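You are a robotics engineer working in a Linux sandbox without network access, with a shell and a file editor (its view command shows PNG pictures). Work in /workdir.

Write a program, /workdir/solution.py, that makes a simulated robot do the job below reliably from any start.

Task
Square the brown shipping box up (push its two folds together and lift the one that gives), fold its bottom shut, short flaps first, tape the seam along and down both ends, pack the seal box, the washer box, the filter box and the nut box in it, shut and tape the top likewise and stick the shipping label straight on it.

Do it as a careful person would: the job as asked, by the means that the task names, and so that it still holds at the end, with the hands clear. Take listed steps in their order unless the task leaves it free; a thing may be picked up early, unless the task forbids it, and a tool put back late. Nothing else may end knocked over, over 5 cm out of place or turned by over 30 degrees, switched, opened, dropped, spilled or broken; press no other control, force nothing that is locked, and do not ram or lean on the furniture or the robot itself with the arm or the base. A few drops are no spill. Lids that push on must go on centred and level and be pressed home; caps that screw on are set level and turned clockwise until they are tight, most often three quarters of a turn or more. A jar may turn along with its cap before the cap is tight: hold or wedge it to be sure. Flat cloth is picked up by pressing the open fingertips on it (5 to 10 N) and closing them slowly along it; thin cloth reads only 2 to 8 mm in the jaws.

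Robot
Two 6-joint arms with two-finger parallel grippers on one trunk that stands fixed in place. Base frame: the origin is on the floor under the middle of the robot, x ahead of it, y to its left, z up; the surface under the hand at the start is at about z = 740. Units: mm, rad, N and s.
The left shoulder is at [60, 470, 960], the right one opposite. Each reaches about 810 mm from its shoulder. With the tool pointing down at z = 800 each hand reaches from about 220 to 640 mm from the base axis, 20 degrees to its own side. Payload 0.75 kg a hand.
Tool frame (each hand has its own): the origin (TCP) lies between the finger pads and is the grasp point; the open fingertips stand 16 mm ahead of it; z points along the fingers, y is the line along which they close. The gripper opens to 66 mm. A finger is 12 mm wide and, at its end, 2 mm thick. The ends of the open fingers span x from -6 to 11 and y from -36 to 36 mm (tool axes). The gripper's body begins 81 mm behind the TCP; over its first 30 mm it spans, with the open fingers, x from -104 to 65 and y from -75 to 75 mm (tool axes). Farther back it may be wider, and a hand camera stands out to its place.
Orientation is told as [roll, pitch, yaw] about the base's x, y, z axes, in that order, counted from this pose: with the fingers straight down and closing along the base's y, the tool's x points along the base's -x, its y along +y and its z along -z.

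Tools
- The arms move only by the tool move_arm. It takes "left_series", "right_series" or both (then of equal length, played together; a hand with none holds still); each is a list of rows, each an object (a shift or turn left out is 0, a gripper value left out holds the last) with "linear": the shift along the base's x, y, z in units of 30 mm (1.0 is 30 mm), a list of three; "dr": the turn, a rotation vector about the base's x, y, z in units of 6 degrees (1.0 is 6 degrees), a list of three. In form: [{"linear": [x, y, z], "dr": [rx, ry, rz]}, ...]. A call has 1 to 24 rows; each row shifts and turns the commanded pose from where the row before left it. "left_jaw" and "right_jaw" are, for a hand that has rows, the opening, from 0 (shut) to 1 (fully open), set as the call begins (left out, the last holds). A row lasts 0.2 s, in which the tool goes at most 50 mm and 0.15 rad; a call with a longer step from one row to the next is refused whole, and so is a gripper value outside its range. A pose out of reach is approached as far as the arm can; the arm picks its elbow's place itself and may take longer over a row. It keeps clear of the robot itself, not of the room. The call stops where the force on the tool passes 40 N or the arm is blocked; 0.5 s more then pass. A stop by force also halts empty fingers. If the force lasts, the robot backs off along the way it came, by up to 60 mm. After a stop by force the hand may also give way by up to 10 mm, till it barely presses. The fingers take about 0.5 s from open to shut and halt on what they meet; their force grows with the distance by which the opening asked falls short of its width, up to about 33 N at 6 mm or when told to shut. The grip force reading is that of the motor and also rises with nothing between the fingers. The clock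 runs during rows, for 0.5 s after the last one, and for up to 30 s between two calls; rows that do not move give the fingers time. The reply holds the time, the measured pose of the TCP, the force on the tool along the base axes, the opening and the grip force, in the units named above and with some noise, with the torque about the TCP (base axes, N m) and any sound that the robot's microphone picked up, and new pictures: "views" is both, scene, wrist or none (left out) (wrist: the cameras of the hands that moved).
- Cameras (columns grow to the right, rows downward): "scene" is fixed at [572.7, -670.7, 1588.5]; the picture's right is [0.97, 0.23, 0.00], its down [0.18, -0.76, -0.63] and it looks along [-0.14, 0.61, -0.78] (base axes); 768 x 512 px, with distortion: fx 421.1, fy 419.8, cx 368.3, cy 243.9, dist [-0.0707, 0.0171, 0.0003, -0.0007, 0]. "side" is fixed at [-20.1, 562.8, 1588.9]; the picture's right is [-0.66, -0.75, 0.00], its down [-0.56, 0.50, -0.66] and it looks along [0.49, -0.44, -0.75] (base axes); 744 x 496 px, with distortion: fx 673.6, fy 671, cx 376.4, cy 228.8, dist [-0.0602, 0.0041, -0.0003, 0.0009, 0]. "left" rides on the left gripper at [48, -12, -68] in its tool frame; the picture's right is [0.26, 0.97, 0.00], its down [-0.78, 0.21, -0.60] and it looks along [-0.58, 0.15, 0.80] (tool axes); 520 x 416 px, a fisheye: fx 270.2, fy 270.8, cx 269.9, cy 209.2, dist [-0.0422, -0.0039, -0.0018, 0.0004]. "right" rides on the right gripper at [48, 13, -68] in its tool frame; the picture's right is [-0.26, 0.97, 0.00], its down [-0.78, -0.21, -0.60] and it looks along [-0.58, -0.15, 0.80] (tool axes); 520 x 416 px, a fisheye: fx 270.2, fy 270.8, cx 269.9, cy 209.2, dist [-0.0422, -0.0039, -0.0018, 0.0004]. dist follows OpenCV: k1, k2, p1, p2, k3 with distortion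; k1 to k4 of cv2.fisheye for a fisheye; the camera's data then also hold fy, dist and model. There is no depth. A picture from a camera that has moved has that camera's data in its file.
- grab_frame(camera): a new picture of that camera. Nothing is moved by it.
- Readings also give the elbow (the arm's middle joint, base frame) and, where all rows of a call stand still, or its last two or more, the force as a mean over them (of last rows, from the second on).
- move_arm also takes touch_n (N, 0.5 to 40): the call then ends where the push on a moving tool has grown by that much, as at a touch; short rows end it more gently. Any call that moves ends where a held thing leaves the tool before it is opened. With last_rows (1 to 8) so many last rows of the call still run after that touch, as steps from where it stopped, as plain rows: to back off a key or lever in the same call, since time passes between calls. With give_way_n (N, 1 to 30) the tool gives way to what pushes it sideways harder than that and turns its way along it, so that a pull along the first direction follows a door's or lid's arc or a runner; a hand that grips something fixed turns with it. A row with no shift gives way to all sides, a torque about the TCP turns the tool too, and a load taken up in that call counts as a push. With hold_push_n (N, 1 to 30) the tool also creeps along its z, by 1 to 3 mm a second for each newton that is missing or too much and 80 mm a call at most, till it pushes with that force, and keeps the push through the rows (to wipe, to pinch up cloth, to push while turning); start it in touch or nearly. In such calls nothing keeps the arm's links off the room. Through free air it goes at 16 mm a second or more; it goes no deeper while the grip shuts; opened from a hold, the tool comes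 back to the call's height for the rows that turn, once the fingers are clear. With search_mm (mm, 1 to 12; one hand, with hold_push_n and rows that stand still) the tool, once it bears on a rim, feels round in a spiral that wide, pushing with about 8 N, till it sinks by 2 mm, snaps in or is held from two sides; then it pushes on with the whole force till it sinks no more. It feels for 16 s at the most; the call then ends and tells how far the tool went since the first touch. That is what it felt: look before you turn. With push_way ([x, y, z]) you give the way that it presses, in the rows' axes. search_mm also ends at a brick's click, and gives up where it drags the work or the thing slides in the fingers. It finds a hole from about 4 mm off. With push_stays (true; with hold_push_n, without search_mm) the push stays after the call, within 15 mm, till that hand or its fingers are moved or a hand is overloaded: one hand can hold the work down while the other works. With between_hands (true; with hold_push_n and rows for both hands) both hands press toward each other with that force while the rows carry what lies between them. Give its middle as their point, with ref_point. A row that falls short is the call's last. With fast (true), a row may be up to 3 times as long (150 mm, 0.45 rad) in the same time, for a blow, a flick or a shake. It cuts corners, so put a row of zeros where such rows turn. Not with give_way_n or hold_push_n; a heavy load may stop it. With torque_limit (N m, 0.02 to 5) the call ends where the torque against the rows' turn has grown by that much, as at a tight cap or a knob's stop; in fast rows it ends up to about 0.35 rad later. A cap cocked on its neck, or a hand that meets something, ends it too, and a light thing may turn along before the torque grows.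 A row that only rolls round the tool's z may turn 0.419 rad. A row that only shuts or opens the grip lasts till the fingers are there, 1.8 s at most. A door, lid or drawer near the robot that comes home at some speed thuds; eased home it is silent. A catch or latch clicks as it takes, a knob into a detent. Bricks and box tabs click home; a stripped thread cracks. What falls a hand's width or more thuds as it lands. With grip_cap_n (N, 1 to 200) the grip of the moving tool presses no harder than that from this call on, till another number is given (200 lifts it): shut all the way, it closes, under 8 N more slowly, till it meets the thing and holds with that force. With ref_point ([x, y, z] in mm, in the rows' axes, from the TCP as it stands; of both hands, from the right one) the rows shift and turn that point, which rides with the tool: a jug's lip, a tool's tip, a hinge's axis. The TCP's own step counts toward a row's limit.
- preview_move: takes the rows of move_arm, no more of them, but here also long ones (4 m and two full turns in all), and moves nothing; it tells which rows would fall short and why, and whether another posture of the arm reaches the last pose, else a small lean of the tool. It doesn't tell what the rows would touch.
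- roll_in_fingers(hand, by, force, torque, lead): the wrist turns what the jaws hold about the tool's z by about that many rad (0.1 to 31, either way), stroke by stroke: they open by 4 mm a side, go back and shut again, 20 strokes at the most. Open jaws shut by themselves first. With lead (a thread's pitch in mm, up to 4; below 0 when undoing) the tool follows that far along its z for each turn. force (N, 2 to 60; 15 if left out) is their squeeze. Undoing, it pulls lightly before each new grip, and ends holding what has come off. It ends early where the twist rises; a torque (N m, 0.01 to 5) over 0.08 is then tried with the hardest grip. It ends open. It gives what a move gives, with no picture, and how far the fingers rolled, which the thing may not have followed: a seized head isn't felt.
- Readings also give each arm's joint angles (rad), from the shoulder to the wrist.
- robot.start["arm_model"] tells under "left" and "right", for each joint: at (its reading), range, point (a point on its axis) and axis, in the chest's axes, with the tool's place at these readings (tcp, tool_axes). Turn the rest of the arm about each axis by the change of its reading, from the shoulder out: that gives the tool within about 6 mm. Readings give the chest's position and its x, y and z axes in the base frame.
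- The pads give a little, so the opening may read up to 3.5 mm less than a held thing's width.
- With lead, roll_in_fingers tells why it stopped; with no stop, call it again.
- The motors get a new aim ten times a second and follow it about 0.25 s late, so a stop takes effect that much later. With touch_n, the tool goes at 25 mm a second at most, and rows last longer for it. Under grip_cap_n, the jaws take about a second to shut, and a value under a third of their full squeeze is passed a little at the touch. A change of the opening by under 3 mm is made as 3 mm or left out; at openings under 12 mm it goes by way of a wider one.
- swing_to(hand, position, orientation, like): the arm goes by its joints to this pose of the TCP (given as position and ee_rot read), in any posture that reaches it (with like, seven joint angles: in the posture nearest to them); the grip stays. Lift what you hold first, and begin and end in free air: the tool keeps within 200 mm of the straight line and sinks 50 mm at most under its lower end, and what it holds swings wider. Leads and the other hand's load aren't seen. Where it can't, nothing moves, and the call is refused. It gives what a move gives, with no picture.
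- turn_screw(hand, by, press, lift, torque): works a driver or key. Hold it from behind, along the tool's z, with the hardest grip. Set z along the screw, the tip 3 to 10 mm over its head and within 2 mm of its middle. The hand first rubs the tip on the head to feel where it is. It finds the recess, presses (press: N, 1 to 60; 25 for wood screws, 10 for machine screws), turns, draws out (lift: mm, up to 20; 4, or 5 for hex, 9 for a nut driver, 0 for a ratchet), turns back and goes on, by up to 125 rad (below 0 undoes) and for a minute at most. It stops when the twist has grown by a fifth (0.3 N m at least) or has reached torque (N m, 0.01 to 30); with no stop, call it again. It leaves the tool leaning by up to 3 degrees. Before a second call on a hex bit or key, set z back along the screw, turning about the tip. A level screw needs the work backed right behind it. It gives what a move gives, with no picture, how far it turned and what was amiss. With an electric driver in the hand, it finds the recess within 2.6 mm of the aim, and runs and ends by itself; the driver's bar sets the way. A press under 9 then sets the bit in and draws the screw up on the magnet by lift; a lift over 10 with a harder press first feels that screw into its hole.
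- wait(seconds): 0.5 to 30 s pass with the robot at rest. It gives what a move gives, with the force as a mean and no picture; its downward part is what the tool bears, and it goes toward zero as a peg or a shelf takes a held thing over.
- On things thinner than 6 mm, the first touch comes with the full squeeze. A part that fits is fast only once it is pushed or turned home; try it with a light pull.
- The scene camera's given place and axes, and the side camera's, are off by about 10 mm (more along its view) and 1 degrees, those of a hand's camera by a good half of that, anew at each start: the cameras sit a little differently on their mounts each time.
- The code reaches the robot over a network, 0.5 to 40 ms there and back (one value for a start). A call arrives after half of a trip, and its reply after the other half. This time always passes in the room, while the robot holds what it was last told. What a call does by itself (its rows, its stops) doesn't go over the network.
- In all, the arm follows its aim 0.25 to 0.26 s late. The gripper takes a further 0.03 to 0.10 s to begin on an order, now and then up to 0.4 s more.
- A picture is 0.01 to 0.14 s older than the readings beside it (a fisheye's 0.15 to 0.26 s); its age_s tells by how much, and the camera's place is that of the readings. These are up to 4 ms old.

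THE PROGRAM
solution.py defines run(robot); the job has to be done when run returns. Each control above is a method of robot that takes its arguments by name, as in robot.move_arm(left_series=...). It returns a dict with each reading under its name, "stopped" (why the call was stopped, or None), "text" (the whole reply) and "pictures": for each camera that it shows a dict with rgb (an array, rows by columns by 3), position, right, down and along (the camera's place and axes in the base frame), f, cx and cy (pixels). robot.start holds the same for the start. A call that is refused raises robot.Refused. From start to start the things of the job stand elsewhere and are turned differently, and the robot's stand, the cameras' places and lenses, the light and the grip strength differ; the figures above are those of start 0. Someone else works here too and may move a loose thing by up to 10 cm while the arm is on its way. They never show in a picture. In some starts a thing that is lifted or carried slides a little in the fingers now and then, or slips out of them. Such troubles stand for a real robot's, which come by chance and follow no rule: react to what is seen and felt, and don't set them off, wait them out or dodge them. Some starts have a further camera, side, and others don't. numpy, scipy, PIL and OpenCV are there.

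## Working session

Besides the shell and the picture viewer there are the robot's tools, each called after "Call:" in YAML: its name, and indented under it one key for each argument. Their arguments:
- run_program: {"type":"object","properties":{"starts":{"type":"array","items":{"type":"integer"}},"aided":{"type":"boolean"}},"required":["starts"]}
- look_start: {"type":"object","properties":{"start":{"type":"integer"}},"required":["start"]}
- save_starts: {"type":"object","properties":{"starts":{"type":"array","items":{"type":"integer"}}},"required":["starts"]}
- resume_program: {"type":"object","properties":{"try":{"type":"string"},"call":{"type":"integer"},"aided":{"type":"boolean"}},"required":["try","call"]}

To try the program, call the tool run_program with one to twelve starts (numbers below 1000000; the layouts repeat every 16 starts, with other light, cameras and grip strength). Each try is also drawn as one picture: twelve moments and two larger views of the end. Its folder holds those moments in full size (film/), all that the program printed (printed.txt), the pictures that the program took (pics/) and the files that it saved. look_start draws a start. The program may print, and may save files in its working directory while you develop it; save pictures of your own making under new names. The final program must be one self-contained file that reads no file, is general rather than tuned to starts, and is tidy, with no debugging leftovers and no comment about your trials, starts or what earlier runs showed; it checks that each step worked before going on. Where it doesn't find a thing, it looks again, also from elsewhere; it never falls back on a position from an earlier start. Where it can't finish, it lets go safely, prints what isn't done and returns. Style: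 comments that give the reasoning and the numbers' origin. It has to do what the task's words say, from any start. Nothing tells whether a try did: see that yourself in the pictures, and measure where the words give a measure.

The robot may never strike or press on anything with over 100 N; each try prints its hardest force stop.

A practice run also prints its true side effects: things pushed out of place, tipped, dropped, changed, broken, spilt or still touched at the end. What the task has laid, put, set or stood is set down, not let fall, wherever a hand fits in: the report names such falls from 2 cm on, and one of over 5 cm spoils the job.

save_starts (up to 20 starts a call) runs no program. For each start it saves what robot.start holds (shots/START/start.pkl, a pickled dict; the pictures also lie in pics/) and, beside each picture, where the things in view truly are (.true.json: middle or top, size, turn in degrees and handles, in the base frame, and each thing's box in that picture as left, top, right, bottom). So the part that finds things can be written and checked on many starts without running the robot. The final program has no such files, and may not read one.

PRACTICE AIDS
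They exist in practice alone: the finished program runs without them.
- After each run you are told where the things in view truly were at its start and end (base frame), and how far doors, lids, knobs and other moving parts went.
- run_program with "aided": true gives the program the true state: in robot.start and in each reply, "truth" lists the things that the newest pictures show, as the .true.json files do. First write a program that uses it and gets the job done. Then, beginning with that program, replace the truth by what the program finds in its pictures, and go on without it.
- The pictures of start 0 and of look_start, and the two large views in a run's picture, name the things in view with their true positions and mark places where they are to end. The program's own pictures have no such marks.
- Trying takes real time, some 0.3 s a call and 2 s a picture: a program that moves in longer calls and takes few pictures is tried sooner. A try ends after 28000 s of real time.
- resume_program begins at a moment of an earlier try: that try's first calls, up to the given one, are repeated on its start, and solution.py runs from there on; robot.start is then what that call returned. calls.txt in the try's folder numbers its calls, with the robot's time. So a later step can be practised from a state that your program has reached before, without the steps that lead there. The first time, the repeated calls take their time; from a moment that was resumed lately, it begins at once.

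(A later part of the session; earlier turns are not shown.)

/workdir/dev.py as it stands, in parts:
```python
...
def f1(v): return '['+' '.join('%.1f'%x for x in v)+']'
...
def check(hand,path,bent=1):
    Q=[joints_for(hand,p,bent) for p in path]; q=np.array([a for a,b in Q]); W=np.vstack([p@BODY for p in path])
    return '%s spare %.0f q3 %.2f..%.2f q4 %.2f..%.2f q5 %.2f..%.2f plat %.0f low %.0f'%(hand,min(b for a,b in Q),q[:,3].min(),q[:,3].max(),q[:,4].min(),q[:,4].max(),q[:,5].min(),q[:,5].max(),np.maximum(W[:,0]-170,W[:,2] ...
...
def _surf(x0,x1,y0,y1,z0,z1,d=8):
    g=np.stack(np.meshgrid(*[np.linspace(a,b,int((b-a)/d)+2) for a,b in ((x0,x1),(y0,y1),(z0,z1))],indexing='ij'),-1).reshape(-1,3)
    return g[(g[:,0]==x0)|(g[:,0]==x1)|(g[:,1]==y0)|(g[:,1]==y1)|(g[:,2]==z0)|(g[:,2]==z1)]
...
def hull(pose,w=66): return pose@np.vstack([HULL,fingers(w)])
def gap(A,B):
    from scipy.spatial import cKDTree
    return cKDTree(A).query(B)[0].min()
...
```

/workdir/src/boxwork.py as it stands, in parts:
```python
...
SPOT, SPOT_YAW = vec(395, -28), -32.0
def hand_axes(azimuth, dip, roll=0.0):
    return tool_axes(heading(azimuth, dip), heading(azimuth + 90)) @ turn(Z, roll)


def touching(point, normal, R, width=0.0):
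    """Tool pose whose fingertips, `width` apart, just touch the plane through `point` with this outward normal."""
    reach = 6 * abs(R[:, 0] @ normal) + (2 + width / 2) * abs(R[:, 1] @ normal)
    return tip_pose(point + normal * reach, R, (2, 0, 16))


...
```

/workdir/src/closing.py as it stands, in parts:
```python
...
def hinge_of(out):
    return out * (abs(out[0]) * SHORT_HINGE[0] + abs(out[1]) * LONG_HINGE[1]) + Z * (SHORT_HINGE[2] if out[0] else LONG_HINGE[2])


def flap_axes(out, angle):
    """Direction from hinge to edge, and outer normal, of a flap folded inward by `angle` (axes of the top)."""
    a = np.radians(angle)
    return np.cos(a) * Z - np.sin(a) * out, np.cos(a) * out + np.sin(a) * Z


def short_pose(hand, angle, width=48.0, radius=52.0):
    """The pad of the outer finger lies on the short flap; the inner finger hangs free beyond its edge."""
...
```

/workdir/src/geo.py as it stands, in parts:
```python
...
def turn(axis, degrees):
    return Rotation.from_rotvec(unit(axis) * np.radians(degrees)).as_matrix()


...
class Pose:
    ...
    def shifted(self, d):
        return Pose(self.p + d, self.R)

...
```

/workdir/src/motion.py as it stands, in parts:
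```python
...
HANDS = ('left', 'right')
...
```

Call:
resume_program:
  try: "053_start4"
  call: 377
  aided: true

```text
start 4: the program ran to its end; ended at 698 s after 70 calls; force stops 3, the hardest at 40 N; side effects: ct carton front top is still touched; picture: runs/055_start4/film.png
truly, at the start (base frame, mm): brown shipping box middle [410.0, 50.0, 742.0], turned -90.0 degrees; seal box middle [631.0, 421.0, 764.0], turned 150.0 degrees; brown shipping box inside top [365.0, 50.0, 818.0], turned -90.0 degrees; washer box middle [579.0, 336.0, 766.0], turned 145.0 degrees; filter box middle [521.0, 489.0, 763.0], turned 147.0 degrees; nut box middle [468.0, 405.0, 765.0], turned 151.0 degrees; shipping label middle [450.0, -450.0, 821.0], turned -90.0 degrees; brown shipping box back bottom flap middle [321.0, -100.0, 751.0], turned to 0.0 degrees (shut 90.0, open 0.0); brown shipping box back wall middle [410.0, -100.0, 751.0], turned to 178.0 degrees (shut 90.0, open 0.0); brown shipping box front bottom flap middle [321.0, 50.0, 742.0], turned to 0.0 degrees (shut 90.0, open 0.0); brown shipping box left bottom flap middle [325.0, 85.0, 748.0], turned to 0.0 degrees (shut 90.0, open 0.0); brown shipping box back top flap middle [499.0, -100.0, 751.0], turned to 0.0 degrees (shut 90.0, open 0.0); brown shipping box left wall middle [410.0, 85.0, 748.0], turned to 2.0 degrees (shut 90.0, open 0.0); brown shipping box front top flap middle [499.0, 50.0, 742.0], turned to 0.0 degrees (shut 90.0, open 0.0); brown shipping box left top flap middle [495.0, 85.0, 748.0], turned to 0.0 degrees (shut 90.0, open 0.0); red tape gun middle [410.0, -315.0, 775.0], turned 0.0 degrees
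truly, at the end (base frame, mm): brown shipping box middle [398.0, -14.0, 869.0], turned 144.0 degrees; seal box middle [469.0, -3.0, 802.0], turned 144.0 degrees; brown shipping box inside top [420.0, 18.0, 789.0], turned 144.0 degrees; washer box middle [415.0, 86.0, 777.0], turned 144.0 degrees; filter box middle [488.0, 34.0, 773.0], turned 144.0 degrees; nut box middle [394.0, 48.0, 804.0], turned 144.0 degrees; shipping label middle [450.0, -450.0, 821.0], turned -90.0 degrees; brown shipping box front top flap middle [431.0, 33.0, 936.0], turned to 14.0 degrees (shut 90.0, open 0.0); brown shipping box right top flap middle [392.0, 107.0, 871.0], turned to 77.9 degrees (shut 90.0, open 0.0); brown shipping box back top flap middle [505.0, 136.0, 850.0], turned to -14.2 degrees (shut 90.0, open 0.0); brown shipping box left top flap middle [513.0, 19.0, 870.0], turned to 79.4 degrees (shut 90.0, open 0.0); brown shipping box front bottom flap middle [400.0, -11.0, 805.0], turned to 89.9 degrees (shut 90.0, open 0.0); brown shipping box right wall middle [344.0, 104.0, 826.0], turned to 89.7 degrees (shut 90.0, open 0.0); brown shipping box right bottom flap middle [360.0, 60.0, 787.0], turned to 89.7 degrees (shut 90.0, open 0.0); brown shipping box left wall middle [526.0, -27.0, 826.0], turned to 89.7 degrees (shut 90.0, open 0.0); brown shipping box left bottom flap middle [479.0, -26.0, 787.0], turned to 89.7 degrees (shut 90.0, open 0.0)
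truly, parts that move: brown shipping box back bottom flap turns from 90 (shut) to 0 (open) degrees: 0 at the start, 0 to 90 on the way, 89.8 at the end; brown shipping box back wall turns from 90 (shut) to 0 (open) degrees: 178 at the start, 89.5 to 178 on the way, 90.3 at the end; brown shipping box front bottom flap turns from 90 (shut) to 0 (open) degrees: 0 at the start, 0 to 90.1 on the way, 89.9 at the end; brown shipping box left bottom flap turns from 90 (shut) to 0 (open) degrees: 0 at the start, 0 to 89.8 on the way, 89.7 at the end; brown shipping box back top flap turns from 90 (shut) to 0 (open) degrees: 0 at the start, -45.3 to 0 on the way, -14.2 at the end; brown shipping box left wall turns from 90 (shut) to 0 (open) degrees: 2 at the start, 2 to 90.5 on the way, 89.7 at the end; brown shipping box front top flap turns from 90 (shut) to 0 (open) degrees: 0 at the start, -44.8 to 15.2 on the way, 14 at the end; brown shipping box left top flap turns from 90 (shut) to 0 (open) degrees: 0 at the start, 0 to 136.4 on the way, 79.4 at the end
```

```bash
cd /workdir && W=260 ./last | sed 's/ bb=90//; s/ fb=90//; s/ lb=90//; s/ rb=90//; s/H .0, 0, 1.0.//' | grep -v 'stops so far' | awk '/^   box/{printf "%s",$0;next}{printf "\n%s",$0}'; echo; ./states
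```

```text
== 055_start4  (447 calls)   box [396 23 792] az -29.0  sh 90 bt=-44 ft=-45
pinched l e[0 -0 -1] F[-2 2 0] r e[-2 -4 -0] F[3 4 1]   box [395 21 793] az -28.9  sh 90 bt=-44   box [385 -29 792] az -33.2  sh 90 bt=-45 ft=-45   box [382 -29 792] az -34.2  sh 90 bt=-45 ft=-45 lt=79 rt=77
pinched l e[0 1 -2] F[1 0 2] r e[3 -1 1] F[1 1 -3]   box [381 -30 792] az -33.9  sh 90 bt=-44 ft=-45 lt=79 rt=77
near to -38 a -37 shift 0 l e[4 4 -1] F[1 2 4] r e[1 -1 -1] F[-2 -0 -5]   box [381 -30 792] az -33.9  sh 90 bt=-45 ft=-31 lt=79 rt=77
near to -22 a -17 shift -4 l e[11 10 -1] F[3 2 3] r e[-2 -3 -5] F[-5 -8 -2]   box [377 -33 792] az -34.0  sh 90 bt=-45 ft=-15 lt=79 rt=77
near to -2 a 8 shift -13 l e[14 13 -1] F[7 2 2] r e[-1 -3 -5] F[-7 -10 -0]   box [368 -37 792] az -35.2  sh 90 bt=-45 ft=10 lt=79 rt=77
near to 23 a 11 shift -2 l e[20 20 -2] F[7 8 4] r e[-4 -6 -9] F[-11 -17 2]   box [373 -33 800] az -35.0 H [0.06, 0.09, 0.99] sh 90 bt=-38 ft=10 lt=79 rt=77
near to 26 a 14 shift 10 l e[27 28 -4] F[8 11 4] r e[-5 -6 -6] F[-13 -20 5]   box [379 -27 808] az -35.0 H [0.13, 0.19, 0.97] sh 90 bt=-30 ft=10 lt=79 rt=77
near to 29 a 17 shift 21 l e[34 36 -4] F[5 15 2] r e[-2 -5 3] F[-16 -24 13]   box [386 -19 812] az -35.2 H [0.17, 0.23, 0.96] sh 90 bt=-24 ft=11 lt=79 rt=77
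near to 32 a 23 shift 29 l e[39 41 -6] F[6 17 2] r e[1 -2 16] F[-17 -27 21]   box [391 -13 817] az -36.1 H [0.22, 0.31, 0.93] sh 90 bt=-16 ft=14 lt=79 rt=78
   STOP stopped in row 2 (right hand): the force on the tool passed its limit at 40 N (the readings are from after the stop); the commanded pose is now the measured one
near to 38 a 20 shift 38 l e[0 0 0] F[0 2 0] r e[0 0 0] F[1 2 1]   box [397 -8 817] az -35.5 H [0.22, 0.3, 0.93] sh 90 bt=-21 ft=12 lt=79 rt=77
   STOP stopped in row 9 (left hand): the arm was blocked; the commanded pose is now the measured one
near to 35 a 22 shift 47 l e[0 0 0] F[1 2 1] r e[0 0 0] F[-1 -2 1]   box [403 -0 819] az -36.2 H [0.24, 0.32, 0.92] sh 90 bt=-18 ft=12 lt=79 rt=77
   STOP stopped in row 10 (right hand): the force on the tool passed its limit at 40 N (the readings are from after the stop); the commanded pose is now the measured one
near to 37 a 24 shift 56 l e[0 0 0] F[2 1 0] r e[0 0 0] F[1 2 2]   box [409 6 820] az -36.6 H [0.26, 0.35, 0.9] sh 90 bt=-14 ft=13 lt=79 rt=77
   STOP stopped in row 11 (left hand): the arm was blocked; the commanded pose is now the measured one
near to 39 a 25 shift 63 l e[0 0 0] F[2 2 -0] r e[0 0 0] F[-1 0 0]   box [413 12 822] az -36.6 H [0.28, 0.37, 0.89] sh 90 bt=-12 ft=13 lt=79 rt=78
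   STOP stopped in row 12 (left hand): the arm was blocked; the commanded pose is now the measured one
near to 40 a 26 shift 70 l e[0 0 0] F[-1 2 1] r e[0 0 0] F[0 1 0]   box [417 17 823] az -36.6 H [0.29, 0.39, 0.88] sh 90 bt=-10 ft=14 lt=79 rt=78
   STOP stopped in row 11 (left hand): the arm was blocked; the commanded pose is now the measured one
near to 41 a 27 shift 74 l e[0 0 0] F[2 1 -0] r e[0 0 0] F[0 0 2]   box [420 21 823] az -36.5 H [0.29, 0.39, 0.87] sh 90 bt=-9 ft=14 lt=79 rt=78
   STOP stopped in row 12 (left hand): the arm was blocked; the commanded pose is now the measured one
near to 42 a 28 shift 79 l e[0 0 0] F[3 2 -1] r e[0 0 0] F[-0 -0 1]   box [423 25 823] az -36.4 H [0.3, 0.4, 0.87] sh 90 bt=-8 ft=14 lt=80 rt=78
   STOP stopped in row 11 (left hand): the arm was blocked; the commanded pose is now the measured one
near to 43 a 28 shift 83 l e[0 0 0] F[2 1 -1] r e[0 0 0] F[-1 -2 1]   box [426 28 824] az -36.2 H [0.3, 0.4, 0.86] sh 90 bt=-7 ft=14 lt=80 rt=78
   STOP stopped in row 12 (left hand): the arm was blocked; the commanded pose is now the measured one
near to 43 a 29 shift 86 l e[0 0 0] F[1 3 1] r e[0 0 0] F[-1 -1 1]   box [428 31 824] az -36.0 H [0.3, 0.41, 0.86] sh 90 bt=-7 ft=15 lt=80 rt=79
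   STOP stopped in row 6 (right hand): the force on the tool passed its limit at 40 N (the readings are from after the stop); the commanded pose is now the measured one   box [435 38 826] az -35.7 H [0.33, 0.46, 0.83] sh 90 bt=-14 ft=14 lt=79 rt=78
055_start4 placed@395 short@415 near@447
```

```bash
cd /workdir && cat >> dev.py <<'EOF'
def slabs(A,items=()):
    """(name, pose, half sizes) in the top frame"""
    from closing import hinge_of,flap_axes
    S=[]
    for k,o in {'left':-X,'right':X,'near':-Y,'far':Y}.items():
        t=np.cross(Z,o); half=113.5 if o[1] else 78.5
        S.append((k+'W',Pose(hinge_of(o)*[1,1,0]+vec(0,0,-52.75 if o[1] else -54.75),np.column_stack([t,Z,np.cross(t,Z)])),vec(half,52.75 if o[1] else 50.75,1.75)))
        if k in A:
            up,n=flap_axes(o,A[k]); S.append((k,Pose(hinge_of(o)+38*up,np.column_stack([t,up,np.cross(t,up)])),vec(111.5 if o[1] else 72.35,38,1.75)))
    return S+list(items)
def clear(pts,S):
    out={}
    for n,p,h in S:
        q=np.abs(p.inv()@pts)-h; out[n]=(np.linalg.norm(np.maximum(q,0),axis=1)+np.minimum(q.max(1),0)).min()
    return out
def cl(pts,S,skip=(),lim=25): return ' '.join('%s:%.0f'%(k,v) for k,v in clear(pts,S).items() if v<lim and k not in skip)
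HULL=np.vstack([_surf(-20,20,-75,75,-107,-81,4),_surf(-32,22,-28,28,-140,-107),_surf(-30,30,-30,30,-230,-140),_surf(-110,-55,-25,25,-145,-98,4),_surf(42,66,-25,25,-92,-66,4)])
def fingers(w):
    return np.array([(2+sx*(6+0.17*(16-z)),sy*(w/2+k*(2+0.27*(16-z))),z) for z in np.arange(16,-82,-3) for sx in (-1,0,1) for sy in (-1,1) for k in (0,1)])
EOF
cat > tmp/a.py <<'EOF'
from dev import *
from closing import *
def deep(hand,a,r,y,lean,dip,roll):
    out=-SIDE[hand]*X
    R=turn(X,lean)@hand_axes(0 if hand=='left' else 180,dip,roll)
    up,n=flap_axes(out,a)
    return touching(hinge_of(out)+r*up+1.75*n+y*Y,n,R)
for h,roll in (('left',-90),('left',90),('right',90)):
    p=short_pose(h,60) if (h,roll)!=('left',90) else deep(h,60,44,0,0,80,roll); print(h,roll,'tool x',f1(p.R[:,0]))
    s=-np.sign(p.R[1,0])   # dummy side
    for lean,y in ((14,16),(18,20)):
      for a,dip in ((55,72),(100,80),(152,88)):
        q=deep(h,a,46,s*y,s*lean,dip,roll)
        print('  ',lean,y,a,cl(hull(q,0),slabs({'near':0,'far':0,h:a})),'|',check(h,[Pose([*SPOT,z],turn(Z,SPOT_YAW))@q for z in (845.5,919.75)])[:60])
for a in (-16,0,45,90,100):
    print(a,[ (cl(hull(short_pose(h,a),48),slabs({'near':0,'far':0,h:max(a,0)})),check(h,[Pose([*SPOT,z],turn(Z,SPOT_YAW))@short_pose(h,a).shifted(45*Z*(a<0)) for z in (919.75,)])[:16]) for h in HANDS],round(gap(*[hull(short_pose(h,a),48) for h in HANDS])))
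EOF
./py tmp/a.py
```

```text
left -90 tool x [-0.0 -1.0 -0.0]
   14 16 55 left:-0 near:13 | left spare 82 q3 -0.42..-0.39 q4 1.09..1.28 q5 2.22..2.31 pl
   14 16 100 left:0 near:4 | left spare 58 q3 -0.32..-0.30 q4 1.21..1.40 q5 2.16..2.22 pl
   14 16 152 leftW:7 left:0 nearW:21 near:3 far:12 | left spare 59 q3 -0.24..-0.23 q4 1.28..1.46 q5 2.16..2.20 pl
   18 20 55 left:0 near:11 | left spare 79 q3 -0.48..-0.45 q4 1.15..1.33 q5 2.23..2.32 pl
   18 20 100 left:0 near:1 | left spare 54 q3 -0.38..-0.36 q4 1.27..1.45 q5 2.17..2.24 pl
   18 20 152 leftW:7 left:0 nearW:16 near:1 far:17 | left spare 54 q3 -0.29..-0.28 q4 1.34..1.51 q5 2.17..2.22 pl
left 90 tool x [-0.0 1.0 -0.0]
   14 16 55 left:-0 far:13 | left spare 113 q3 0.07..0.09 q4 0.72..0.93 q5 -1.10..-1.08 p
   14 16 100 left:0 far:4 | left spare 89 q3 0.16..0.18 q4 0.87..1.06 q5 -1.21..-1.17 pl
   14 16 152 leftW:7 left:0 near:12 farW:21 far:3 | left spare 90 q3 0.23..0.25 q4 0.95..1.13 q5 -1.27..-1.22 pl
   18 20 55 left:0 far:11 | left spare 119 q3 0.16..0.20 q4 0.68..0.89 q5 -1.18..-1.13 p
   18 20 100 left:0 far:1 | left spare 94 q3 0.24..0.28 q4 0.83..1.02 q5 -1.28..-1.22 pl
   18 20 152 leftW:7 left:0 near:17 farW:16 far:1 | left spare 95 q3 0.31..0.34 q4 0.92..1.09 q5 -1.34..-1.27 pl
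right 90 tool x [0.0 -1.0 -0.3]
   14 16 55 right:0 near:13 | right spare 21 q3 0.38..0.39 q4 1.30..1.51 q5 -0.48..-0.40 p
   14 16 100 right:0 near:4 | right spare 43 q3 0.25..0.27 q4 1.10..1.29 q5 -0.41..-0.36 p
   14 16 152 rightW:7 right:0 nearW:21 near:3 far:12 | right spare 54 q3 0.11..0.12 q4 0.97..1.15 q5 -0.33..-0.31 p
   18 20 55 right:0 near:11 | right spare 31 q3 0.41..0.43 q4 1.20..1.40 q5 -0.54..-0.45 p
   18 20 100 right:0 near:1 | right spare 53 q3 0.28..0.31 q4 1.00..1.19 q5 -0.46..-0.39 p
   18 20 152 rightW:7 right:0 nearW:16 near:1 far:17 | right spare 65 q3 0.14..0.16 q4 0.86..1.04 q5 -0.37..-0.33 p
-16 [('left:15', 'left spare 100 q'), ('right:15', 'right spare -2 q')] 145
0 [('left:0', 'left spare 110 q'), ('right:0', 'right spare 20 q')] 117
45 [('left:1', 'left spare 106 q'), ('right:-0 near:13', 'right spare 32 q')] 64
90 [('left:0 near:11 far:23', 'left spare 105 q'), ('right:-1 near:-2', 'right spare 48 q')] 30
100 [('left:-0 near:11 far:16', 'left spare 102 q'), ('right:-2 near:-2', 'right spare 53 q')] 27
```

```bash
cd /workdir; ls; ls src runs | head -100; wc -l src/*.py *.py
```

```text
__pycache__
dev.py
exp1.py
exp2.py
exp3.py
exp4.py
last
pics
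py
runs
shots
show.py
show4.py
solution.py
src
start0
states
tmp
tools.py
runs:
002_start4
003_start4
004_start4
005_start4
006_start4
007_start4
008_start4
009_start21
009_start4
010_start21
011_start4
012_start4
013_start4
014_start4
015_start4
016_start4
017_start4
018_start4
019_start4
020_start4
021_start4
022_start4
023_start4
024_start4
025_start4
026_start4
027_start4
028_start4
029_start4
030_start4
031_start4
032_start4
033_start4
034_start4
035_start4
036_start4
037_start4
038_start4
039_start4
040_start4
041_start4
042_start4
043_start4
044_start4
045_start4
046_start10
047_start4
048_start4
049_start4
050_start4
051_start4
052_start4
053_start4
054_start4
055_start4

src:
__pycache__
boxwork.py
closing.py
geo.py
motion.py
   33 src/boxwork.py
  123 src/closing.py
  154 src/geo.py
  183 src/motion.py
  147 dev.py
   39 exp1.py
   61 exp2.py
   68 exp3.py
   80 exp4.py
   16 show.py
   12 show4.py
   20 solution.py
   35 tools.py
  971 total
```

```bash
cd /workdir; cat src/geo.py src/motion.py
```

```text
import numpy as np
import cv2
from scipy.spatial.transform import Rotation

X, Y, Z = np.eye(3)
TOOL_DOWN = np.diag([-1.0, 1.0, -1.0])


def vec(*values):
    return np.array(values, float)


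def unit(v):
    v = np.asarray(v, float)
    return v / np.linalg.norm(v)


def turn(axis, degrees):
    return Rotation.from_rotvec(unit(axis) * np.radians(degrees)).as_matrix()


def rotvec(R):
    return Rotation.from_matrix(R).as_rotvec()


def from_rotvec(v):
    return Rotation.from_rotvec(v).as_matrix()


def tool_axes(z, y):
    """Tool orientation whose fingers point along z and close as nearly along y as they can."""
    z = unit(z)
    y = unit(np.asarray(y, float) - z * (np.asarray(y, float) @ z))
    return np.column_stack([np.cross(y, z), y, z])


def heading(azimuth, dip=0.0):
    """Unit vector at an azimuth from x and a dip below the horizontal, in degrees."""
    a, d = np.radians(azimuth), np.radians(dip)
    return vec(np.cos(a) * np.cos(d), np.sin(a) * np.cos(d), -np.sin(d))


class Pose:
    def __init__(self, p=(0, 0, 0), R=None):
        self.p = np.array(p, float)
        self.R = np.eye(3) if R is None else np.array(R, float)

    def __matmul__(self, other):
        if isinstance(other, Pose):
            return Pose(self.R @ other.p + self.p, self.R @ other.R)
        return np.asarray(other, float) @ self.R.T + self.p

    def inv(self):
        return Pose(-self.R.T @ self.p, self.R.T)

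    def shifted(self, d):
        return Pose(self.p + d, self.R)

    def turned(self, R, about):
        return Pose(about + R @ (self.p - about), R @ self.R)

    def towards(self, other, s):
        return Pose(self.p + s * (other.p - self.p), from_rotvec(s * rotvec(other.R @ self.R.T)) @ self.R)


class Camera:
    def __init__(self, pic):
        self.rgb = pic.get('rgb')
        R = np.column_stack([pic['right'], pic['down'], pic['along']]).astype(float)
        self.pose = Pose(pic['position'], Rotation.from_matrix(R).as_matrix())
        self.f = vec(pic['f'], pic.get('fy', pic['f']))
        self.c = vec(pic['cx'], pic['cy'])
        self.k = np.array(pic.get('dist', [0] * 5), float)
        self.fisheye = pic.get('model') == 'fisheye'

    def project(self, points, pose=None):
        pose = pose or self.pose
        q = (np.asarray(points, float) - pose.p) @ pose.R
        k = self.k
        if self.fisheye:
            r = np.hypot(q[..., 0], q[..., 1]) + 1e-9
            t = np.minimum(np.arctan2(r, q[..., 2]), 1.6)
            t2 = t * t
            d = q[..., :2] * (t * (1 + t2 * (k[0] + t2 * (k[1] + t2 * (k[2] + t2 * k[3])))) / r)[..., None]
        else:
            n = np.clip(q[..., :2] / np.maximum(q[..., 2:], 1e-3), -1.6, 1.6)
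            x, y = n[..., 0], n[..., 1]
            r2 = x * x + y * y
            g = 1 + r2 * (k[0] + r2 * (k[1] + r2 * k[4]))
            d = np.stack([x * g + 2 * k[2] * x * y + k[3] * (r2 + 2 * x * x),
                          y * g + k[2] * (r2 + 2 * y * y) + 2 * k[3] * x * y], -1)
        return d * self.f + self.c

    def rays(self, pixels, pose=None):
        px = np.asarray(pixels, float).reshape(-1, 1, 2)
        K = np.array([[self.f[0], 0, self.c[0]], [0, self.f[1], self.c[1]], [0, 0, 1]])
        n = (cv2.fisheye.undistortPoints(px, K, self.k[:4]) if self.fisheye
             else cv2.undistortPoints(px, K, self.k)).reshape(-1, 2)
        d = np.column_stack([n, np.ones(len(n))]) @ (pose or self.pose).R.T
        return d / np.linalg.norm(d, axis=1, keepdims=True)

    def on_level(self, pixels, z):
        d = self.rays(pixels)
        return self.pose.p + d * ((z - self.pose.p[2]) / d[:, 2])[:, None]

    def resample(self, points):
        uv = self.project(points).astype(np.float32)
        return cv2.remap(self.rgb, uv[..., 0], uv[..., 1], cv2.INTER_LINEAR)


UPPER_ARM, ELBOW_KINK, FOREARM, HAND = 305.94, np.arctan2(60, 300), 300.0, 199.7
SHOULDER = {'left': vec(60, 470, 960), 'right': vec(60, -470, 960)}
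SIDE = {'left': 1.0, 'right': -1.0}


def joints_for(hand, pose, bent=1):
    """The six joint angles of a pose (elbow up, wrist bent down for 1, up for -1), and the reach to spare."""
    w = pose.p - HAND * pose.R[:, 2] - SHOULDER[hand]
    az = np.arctan2(w[1], w[0])
    r, d = np.hypot(w[0], w[1]), np.linalg.norm(w)
    bend = np.arccos(np.clip((d * d - UPPER_ARM ** 2 - FOREARM ** 2) / (2 * UPPER_ARM * FOREARM), -1, 1))
    upper = np.arctan2(r, w[2]) - np.arctan2(FOREARM * np.sin(bend), UPPER_ARM + FOREARM * np.cos(bend))
    M = (from_rotvec(Z * az) @ from_rotvec(Y * (upper + bend))).T @ pose.R
    s = -SIDE[hand]
    q = vec(s * az, upper - ELBOW_KINK, bend + ELBOW_KINK, s * np.arctan2(bent * M[1, 2], bent * M[0, 2]),
            bent * np.arccos(np.clip(M[2, 2], -1, 1)), s * np.arctan2(bent * M[2, 1], -bent * M[2, 0]))
    return q, UPPER_ARM + FOREARM - d


def wrap(a):
    return (a + np.pi) % (2 * np.pi) - np.pi


def forward(hand, q):
    """Tool pose of six joint angles, with the joints' axes and a point on each."""
    s = -SIDE[hand]
    R1 = from_rotvec(Z * s * q[0])
    elbow = SHOULDER[hand] + R1 @ from_rotvec(Y * (q[1] + ELBOW_KINK)) @ (Z * UPPER_ARM)
    R3 = R1 @ from_rotvec(Y * (q[1] + q[2]))
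    wrist = elbow + R3[:, 2] * FOREARM
    R4 = R3 @ from_rotvec(Z * s * q[3])
    R = R4 @ from_rotvec(Y * q[4]) @ from_rotvec(Z * s * q[5])
    axes = np.array([Z * s, R1[:, 1], R1[:, 1], R3[:, 2] * s, R4[:, 1], R[:, 2] * s])
    points = np.array([SHOULDER[hand], SHOULDER[hand], elbow, wrist, wrist, wrist])
    return Pose(wrist + HAND * R[:, 2], R), axes, points


def jacobian(hand, q):
    """Columns: the TCP's shift (m) and turn (rad) for each joint."""
    pose, axes, points = forward(hand, q)
    return np.vstack([np.cross(axes, pose.p - points).T / 1000, axes.T])


JOINT_LOW, JOINT_HIGH = vec(-3.05, -1.815, 0.035, -3.05, -1.83, -3.05), vec(3.05, 1.222, 3.107, 3.05, 2.2, 3.05)
from geo import *

HANDS = ('left', 'right')
# How far each joint trails its command through friction (rad).
PLAY = vec(0.004, 0.010, 0.010, 0.003, 0.004, 0.003)
# The joints' stiffness (N m/rad), from how far each gives under a known load.
STIFFNESS = vec(80, 175, 220, 35, 150, 10)
TIP = vec(2, 0, 16)


def capped(v, limit):
    return v * min(1.0, limit / (np.linalg.norm(v) + 1e-9))


def tip_pose(point, R, local=(3, 0, 16)):
    return Pose(np.asarray(point, float) - R @ vec(*local), R)


class Rig:
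    def __init__(self, robot):
        self.robot = robot
        self.reply = robot.start
        self.aim = {h: self.pose(h) for h in HANDS}
        self.lead = {h: np.zeros(6) for h in HANDS}
        self.heard = ''

    def pose(self, hand):
        R = Rotation.from_euler('xyz', self.reply[hand + '_ee_rot']).as_matrix() @ TOOL_DOWN
        return Pose(self.reply[hand + '_position'], R)

    def force(self, hand):
        return vec(*self.reply[hand + '_force'])

    def width(self, hand):
        return self.reply[hand + '_gripper_width']

    def joints(self, hand):
        return np.delete(self.reply[hand + '_joint angles'], 2)

    def solve(self, hand, pose):
        return joints_for(hand, pose, np.sign(self.joints(hand)[4]))[0]

    def loaded(self, hand, pose, *loads):
        """What to command for the soft arm to stand at `pose` while it exerts (force, point of the tool) pairs."""
        q = self.solve(hand, pose)
        at, axes, points = forward(hand, q)
        torque = sum(np.cross(axes, at @ point - points) @ force / 1000 for force, point in loads)
        bent = forward(hand, q + torque / STIFFNESS)[0]
        return Pose(pose.p + bent.p - at.p, bent.R)

    def anchor(self, *hands):
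        for hand in hands:
            self.aim[hand] = self.pose(hand)

    def _rows(self, hand, path):
        def command(pose, q, lead):
            shift = jacobian(hand, q) @ (PLAY * lead)
            return Pose(pose.p + 1000 * shift[:3], from_rotvec(shift[3:]) @ pose.R)

        q, lead = self.solve(hand, self.aim[hand]), self.lead[hand]
        at, rows = command(self.aim[hand], q, lead), []
        for pose in path:
            q_next = self.solve(hand, pose)
            lead, q = np.clip(lead + wrap(q_next - q) / 0.003, -1, 1), q_next
            to = command(pose, q, lead)
            step, spin = to.p - at.p, rotvec(to.R @ at.R.T)
            step *= min(1, 49.5 / (np.linalg.norm(step) + 1e-9))
            spin *= min(1, 0.149 / (np.linalg.norm(spin) + 1e-9))
            rows.append({'linear': (step / 30).tolist(), 'dr': (np.degrees(spin) / 6).tolist()})
            at = Pose(at.p + step, from_rotvec(spin) @ at.R)
        self.aim[hand], self.lead[hand] = path[-1], lead
        return rows

    def play(self, paths, jaws=None, **options):
        """Runs lists of poses, one a row; returns why the robot stopped early, or None."""
        count = max(len(p) for p in paths.values())
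        paths = {h: list(p) + [p[-1]] * (count - len(p)) for h, p in paths.items()}
        for first in range(0, count, 24):
            args = dict(options)
            for hand, path in paths.items():
                args[hand + '_series'] = self._rows(hand, path[first:first + 24])
                if jaws and hand in jaws:
                    args[hand + '_jaw'] = float(np.clip(jaws[hand] / 66, 0, 1))
            self.reply = self.robot.move_arm(**args)
            self.heard += str(self.reply.get('heard', ''))
            short = [key + ': ' + str(self.reply[key]) for key in self.reply if ' hand ' in key and 'reach' in key]
            if self.reply['stopped'] or short:
                for hand in paths:
                    if self.reply['stopped']:
                        self.lead[hand] = np.zeros(6)
                    if self.reply['stopped'] or any(text.startswith(hand) for text in short):
                        self.anchor(hand)
                return self.reply['stopped'] or short[0]
        return None

    def move(self, left=None, right=None, step=30.0, jaws=None, rest=0, **options):
        """Straight moves through the given poses (one or a list a hand), both hands in step."""
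        ways = {h: ([w] if isinstance(w, Pose) else list(w)) for h, w in zip(HANDS, (left, right)) if w is not None}
        for h in (jaws or {}):
            ways.setdefault(h, [self.aim[h]])
        paths = {h: [] for h in ways}
        at = {h: self.aim[h] for h in ways}
        for k in range(max(len(w) for w in ways.values())):
            to = {h: w[min(k, len(w) - 1)] for h, w in ways.items()}
            n = max(max(np.linalg.norm(to[h].p - at[h].p) / step,
                        np.linalg.norm(rotvec(to[h].R @ at[h].R.T)) / min(0.12, step / 150)) for h in ways)
            n = max(1, int(np.ceil(n - 1e-6)))
            for h in ways:
                paths[h] += [at[h].towards(to[h], (i + 1) / n) for i in range(n)]
            at = to
        for h in ways:
            paths[h] += [at[h]] * rest
        return self.play(paths, jaws, **options)

    def travel(self, left=None, right=None, jaws=None, **options):
        """A move through free air with the joints turning evenly, which keeps the wrists from stretching straight."""
        ways = {h: ([w] if isinstance(w, Pose) else list(w)) for h, w in zip(HANDS, (left, right)) if w is not None}
        paths = {}
        for hand, way in ways.items():
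            q = [self.solve(hand, pose) for pose in [self.aim[hand]] + way]
            path = []
            for a, b in zip(q, q[1:]):
                fine = [forward(hand, a + (b - a) * s)[0] for s in np.linspace(0, 1, 9)]
                need = max(max(np.linalg.norm(v.p - u.p) / 42, np.linalg.norm(rotvec(v.R @ u.R.T)) / 0.13)
                           for u, v in zip(fine, fine[1:]))
                n = max(1, int(np.ceil(max(8 * need, np.abs(b - a).max() / 0.2))))
                path += [forward(hand, a + (b - a) * (i + 1) / n)[0] for i in range(n)]
            paths[hand] = path
        return self.play(paths, jaws, **options)

    def swing(self, hand, pose, bent):
        """Goes by the joints into the posture with the wrist bent the given way, which rows cannot change."""
        like = np.insert(joints_for(hand, pose, bent)[0], 2, 0.0)
        angles = Rotation.from_matrix(pose.R @ TOOL_DOWN).as_euler('xyz')
        self.reply = self.robot.swing_to(hand=hand, position=pose.p.tolist(), orientation=angles.tolist(),
                                         like=like.tolist())
        self.aim[hand], self.lead[hand] = pose, np.zeros(6)
        return self.reply['stopped']

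    def reach(self, left=None, right=None, within=2.5, **options):
        """A move through free air, made good from the readings until the hands stand where they should."""
        goals = {h: (w if isinstance(w, Pose) else w[-1]) for h, w in zip(HANDS, (left, right)) if w is not None}
        stop = self.move(left, right, **options)
        for _ in range(3):
            self.anchor(*goals)
            off = {h: g for h, g in goals.items() if np.linalg.norm(self.pose(h).p - g.p) > within
                   or np.linalg.norm(rotvec(self.pose(h).R @ g.R.T)) > within / 100}
            if stop or not off:
                break
            stop = self.move(**off, step=10)
        self.anchor(*goals)
        return stop

    def look(self, name):
        return Camera(self.robot.grab_frame(camera=name)['pictures'][name])

    def compliance(self, hand, pose, point=TIP):
        """How far (mm) a point of the tool gives for each newton on it."""
        at, axes, points = forward(hand, self.solve(hand, pose))
        J = np.cross(axes, at @ point - points).T
        return J @ (J / STIFFNESS).T / 1000

    def push(self, paths, forces, limit=18.0, gain=0.6, step=8.0, every=2):
        """Leads the fingertips along paths against a load. The expected forces are fed forward, and what the
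        tips still lag behind is turned into more force, up to `limit` newtons."""
        trim = {h: np.zeros(3) for h in paths}
        count = len(next(iter(paths.values())))
        for first in range(0, count, every):
            ways = {}
            for h in paths:
                ways[h] = []
                for pose, force in list(zip(paths[h], forces[h]))[first:first + every]:
                    ways[h].append(self.loaded(h, pose, (capped(force + trim[h], limit), TIP)))
            stop = self.move(**ways, step=step)
            if stop:
                return stop
            for h in paths:
                k = min(first + every, count) - 1
                lag = paths[h][k] @ TIP - self.pose(h) @ TIP
                # Joint friction takes up about 3 mm, which is no sign of a missing force.
                more = np.linalg.solve(self.compliance(h, paths[h][k]) + np.eye(3), lag)
                trim[h] = capped(forces[h][k] + trim[h] + gain * more, limit) - forces[h][k]
        return None
```

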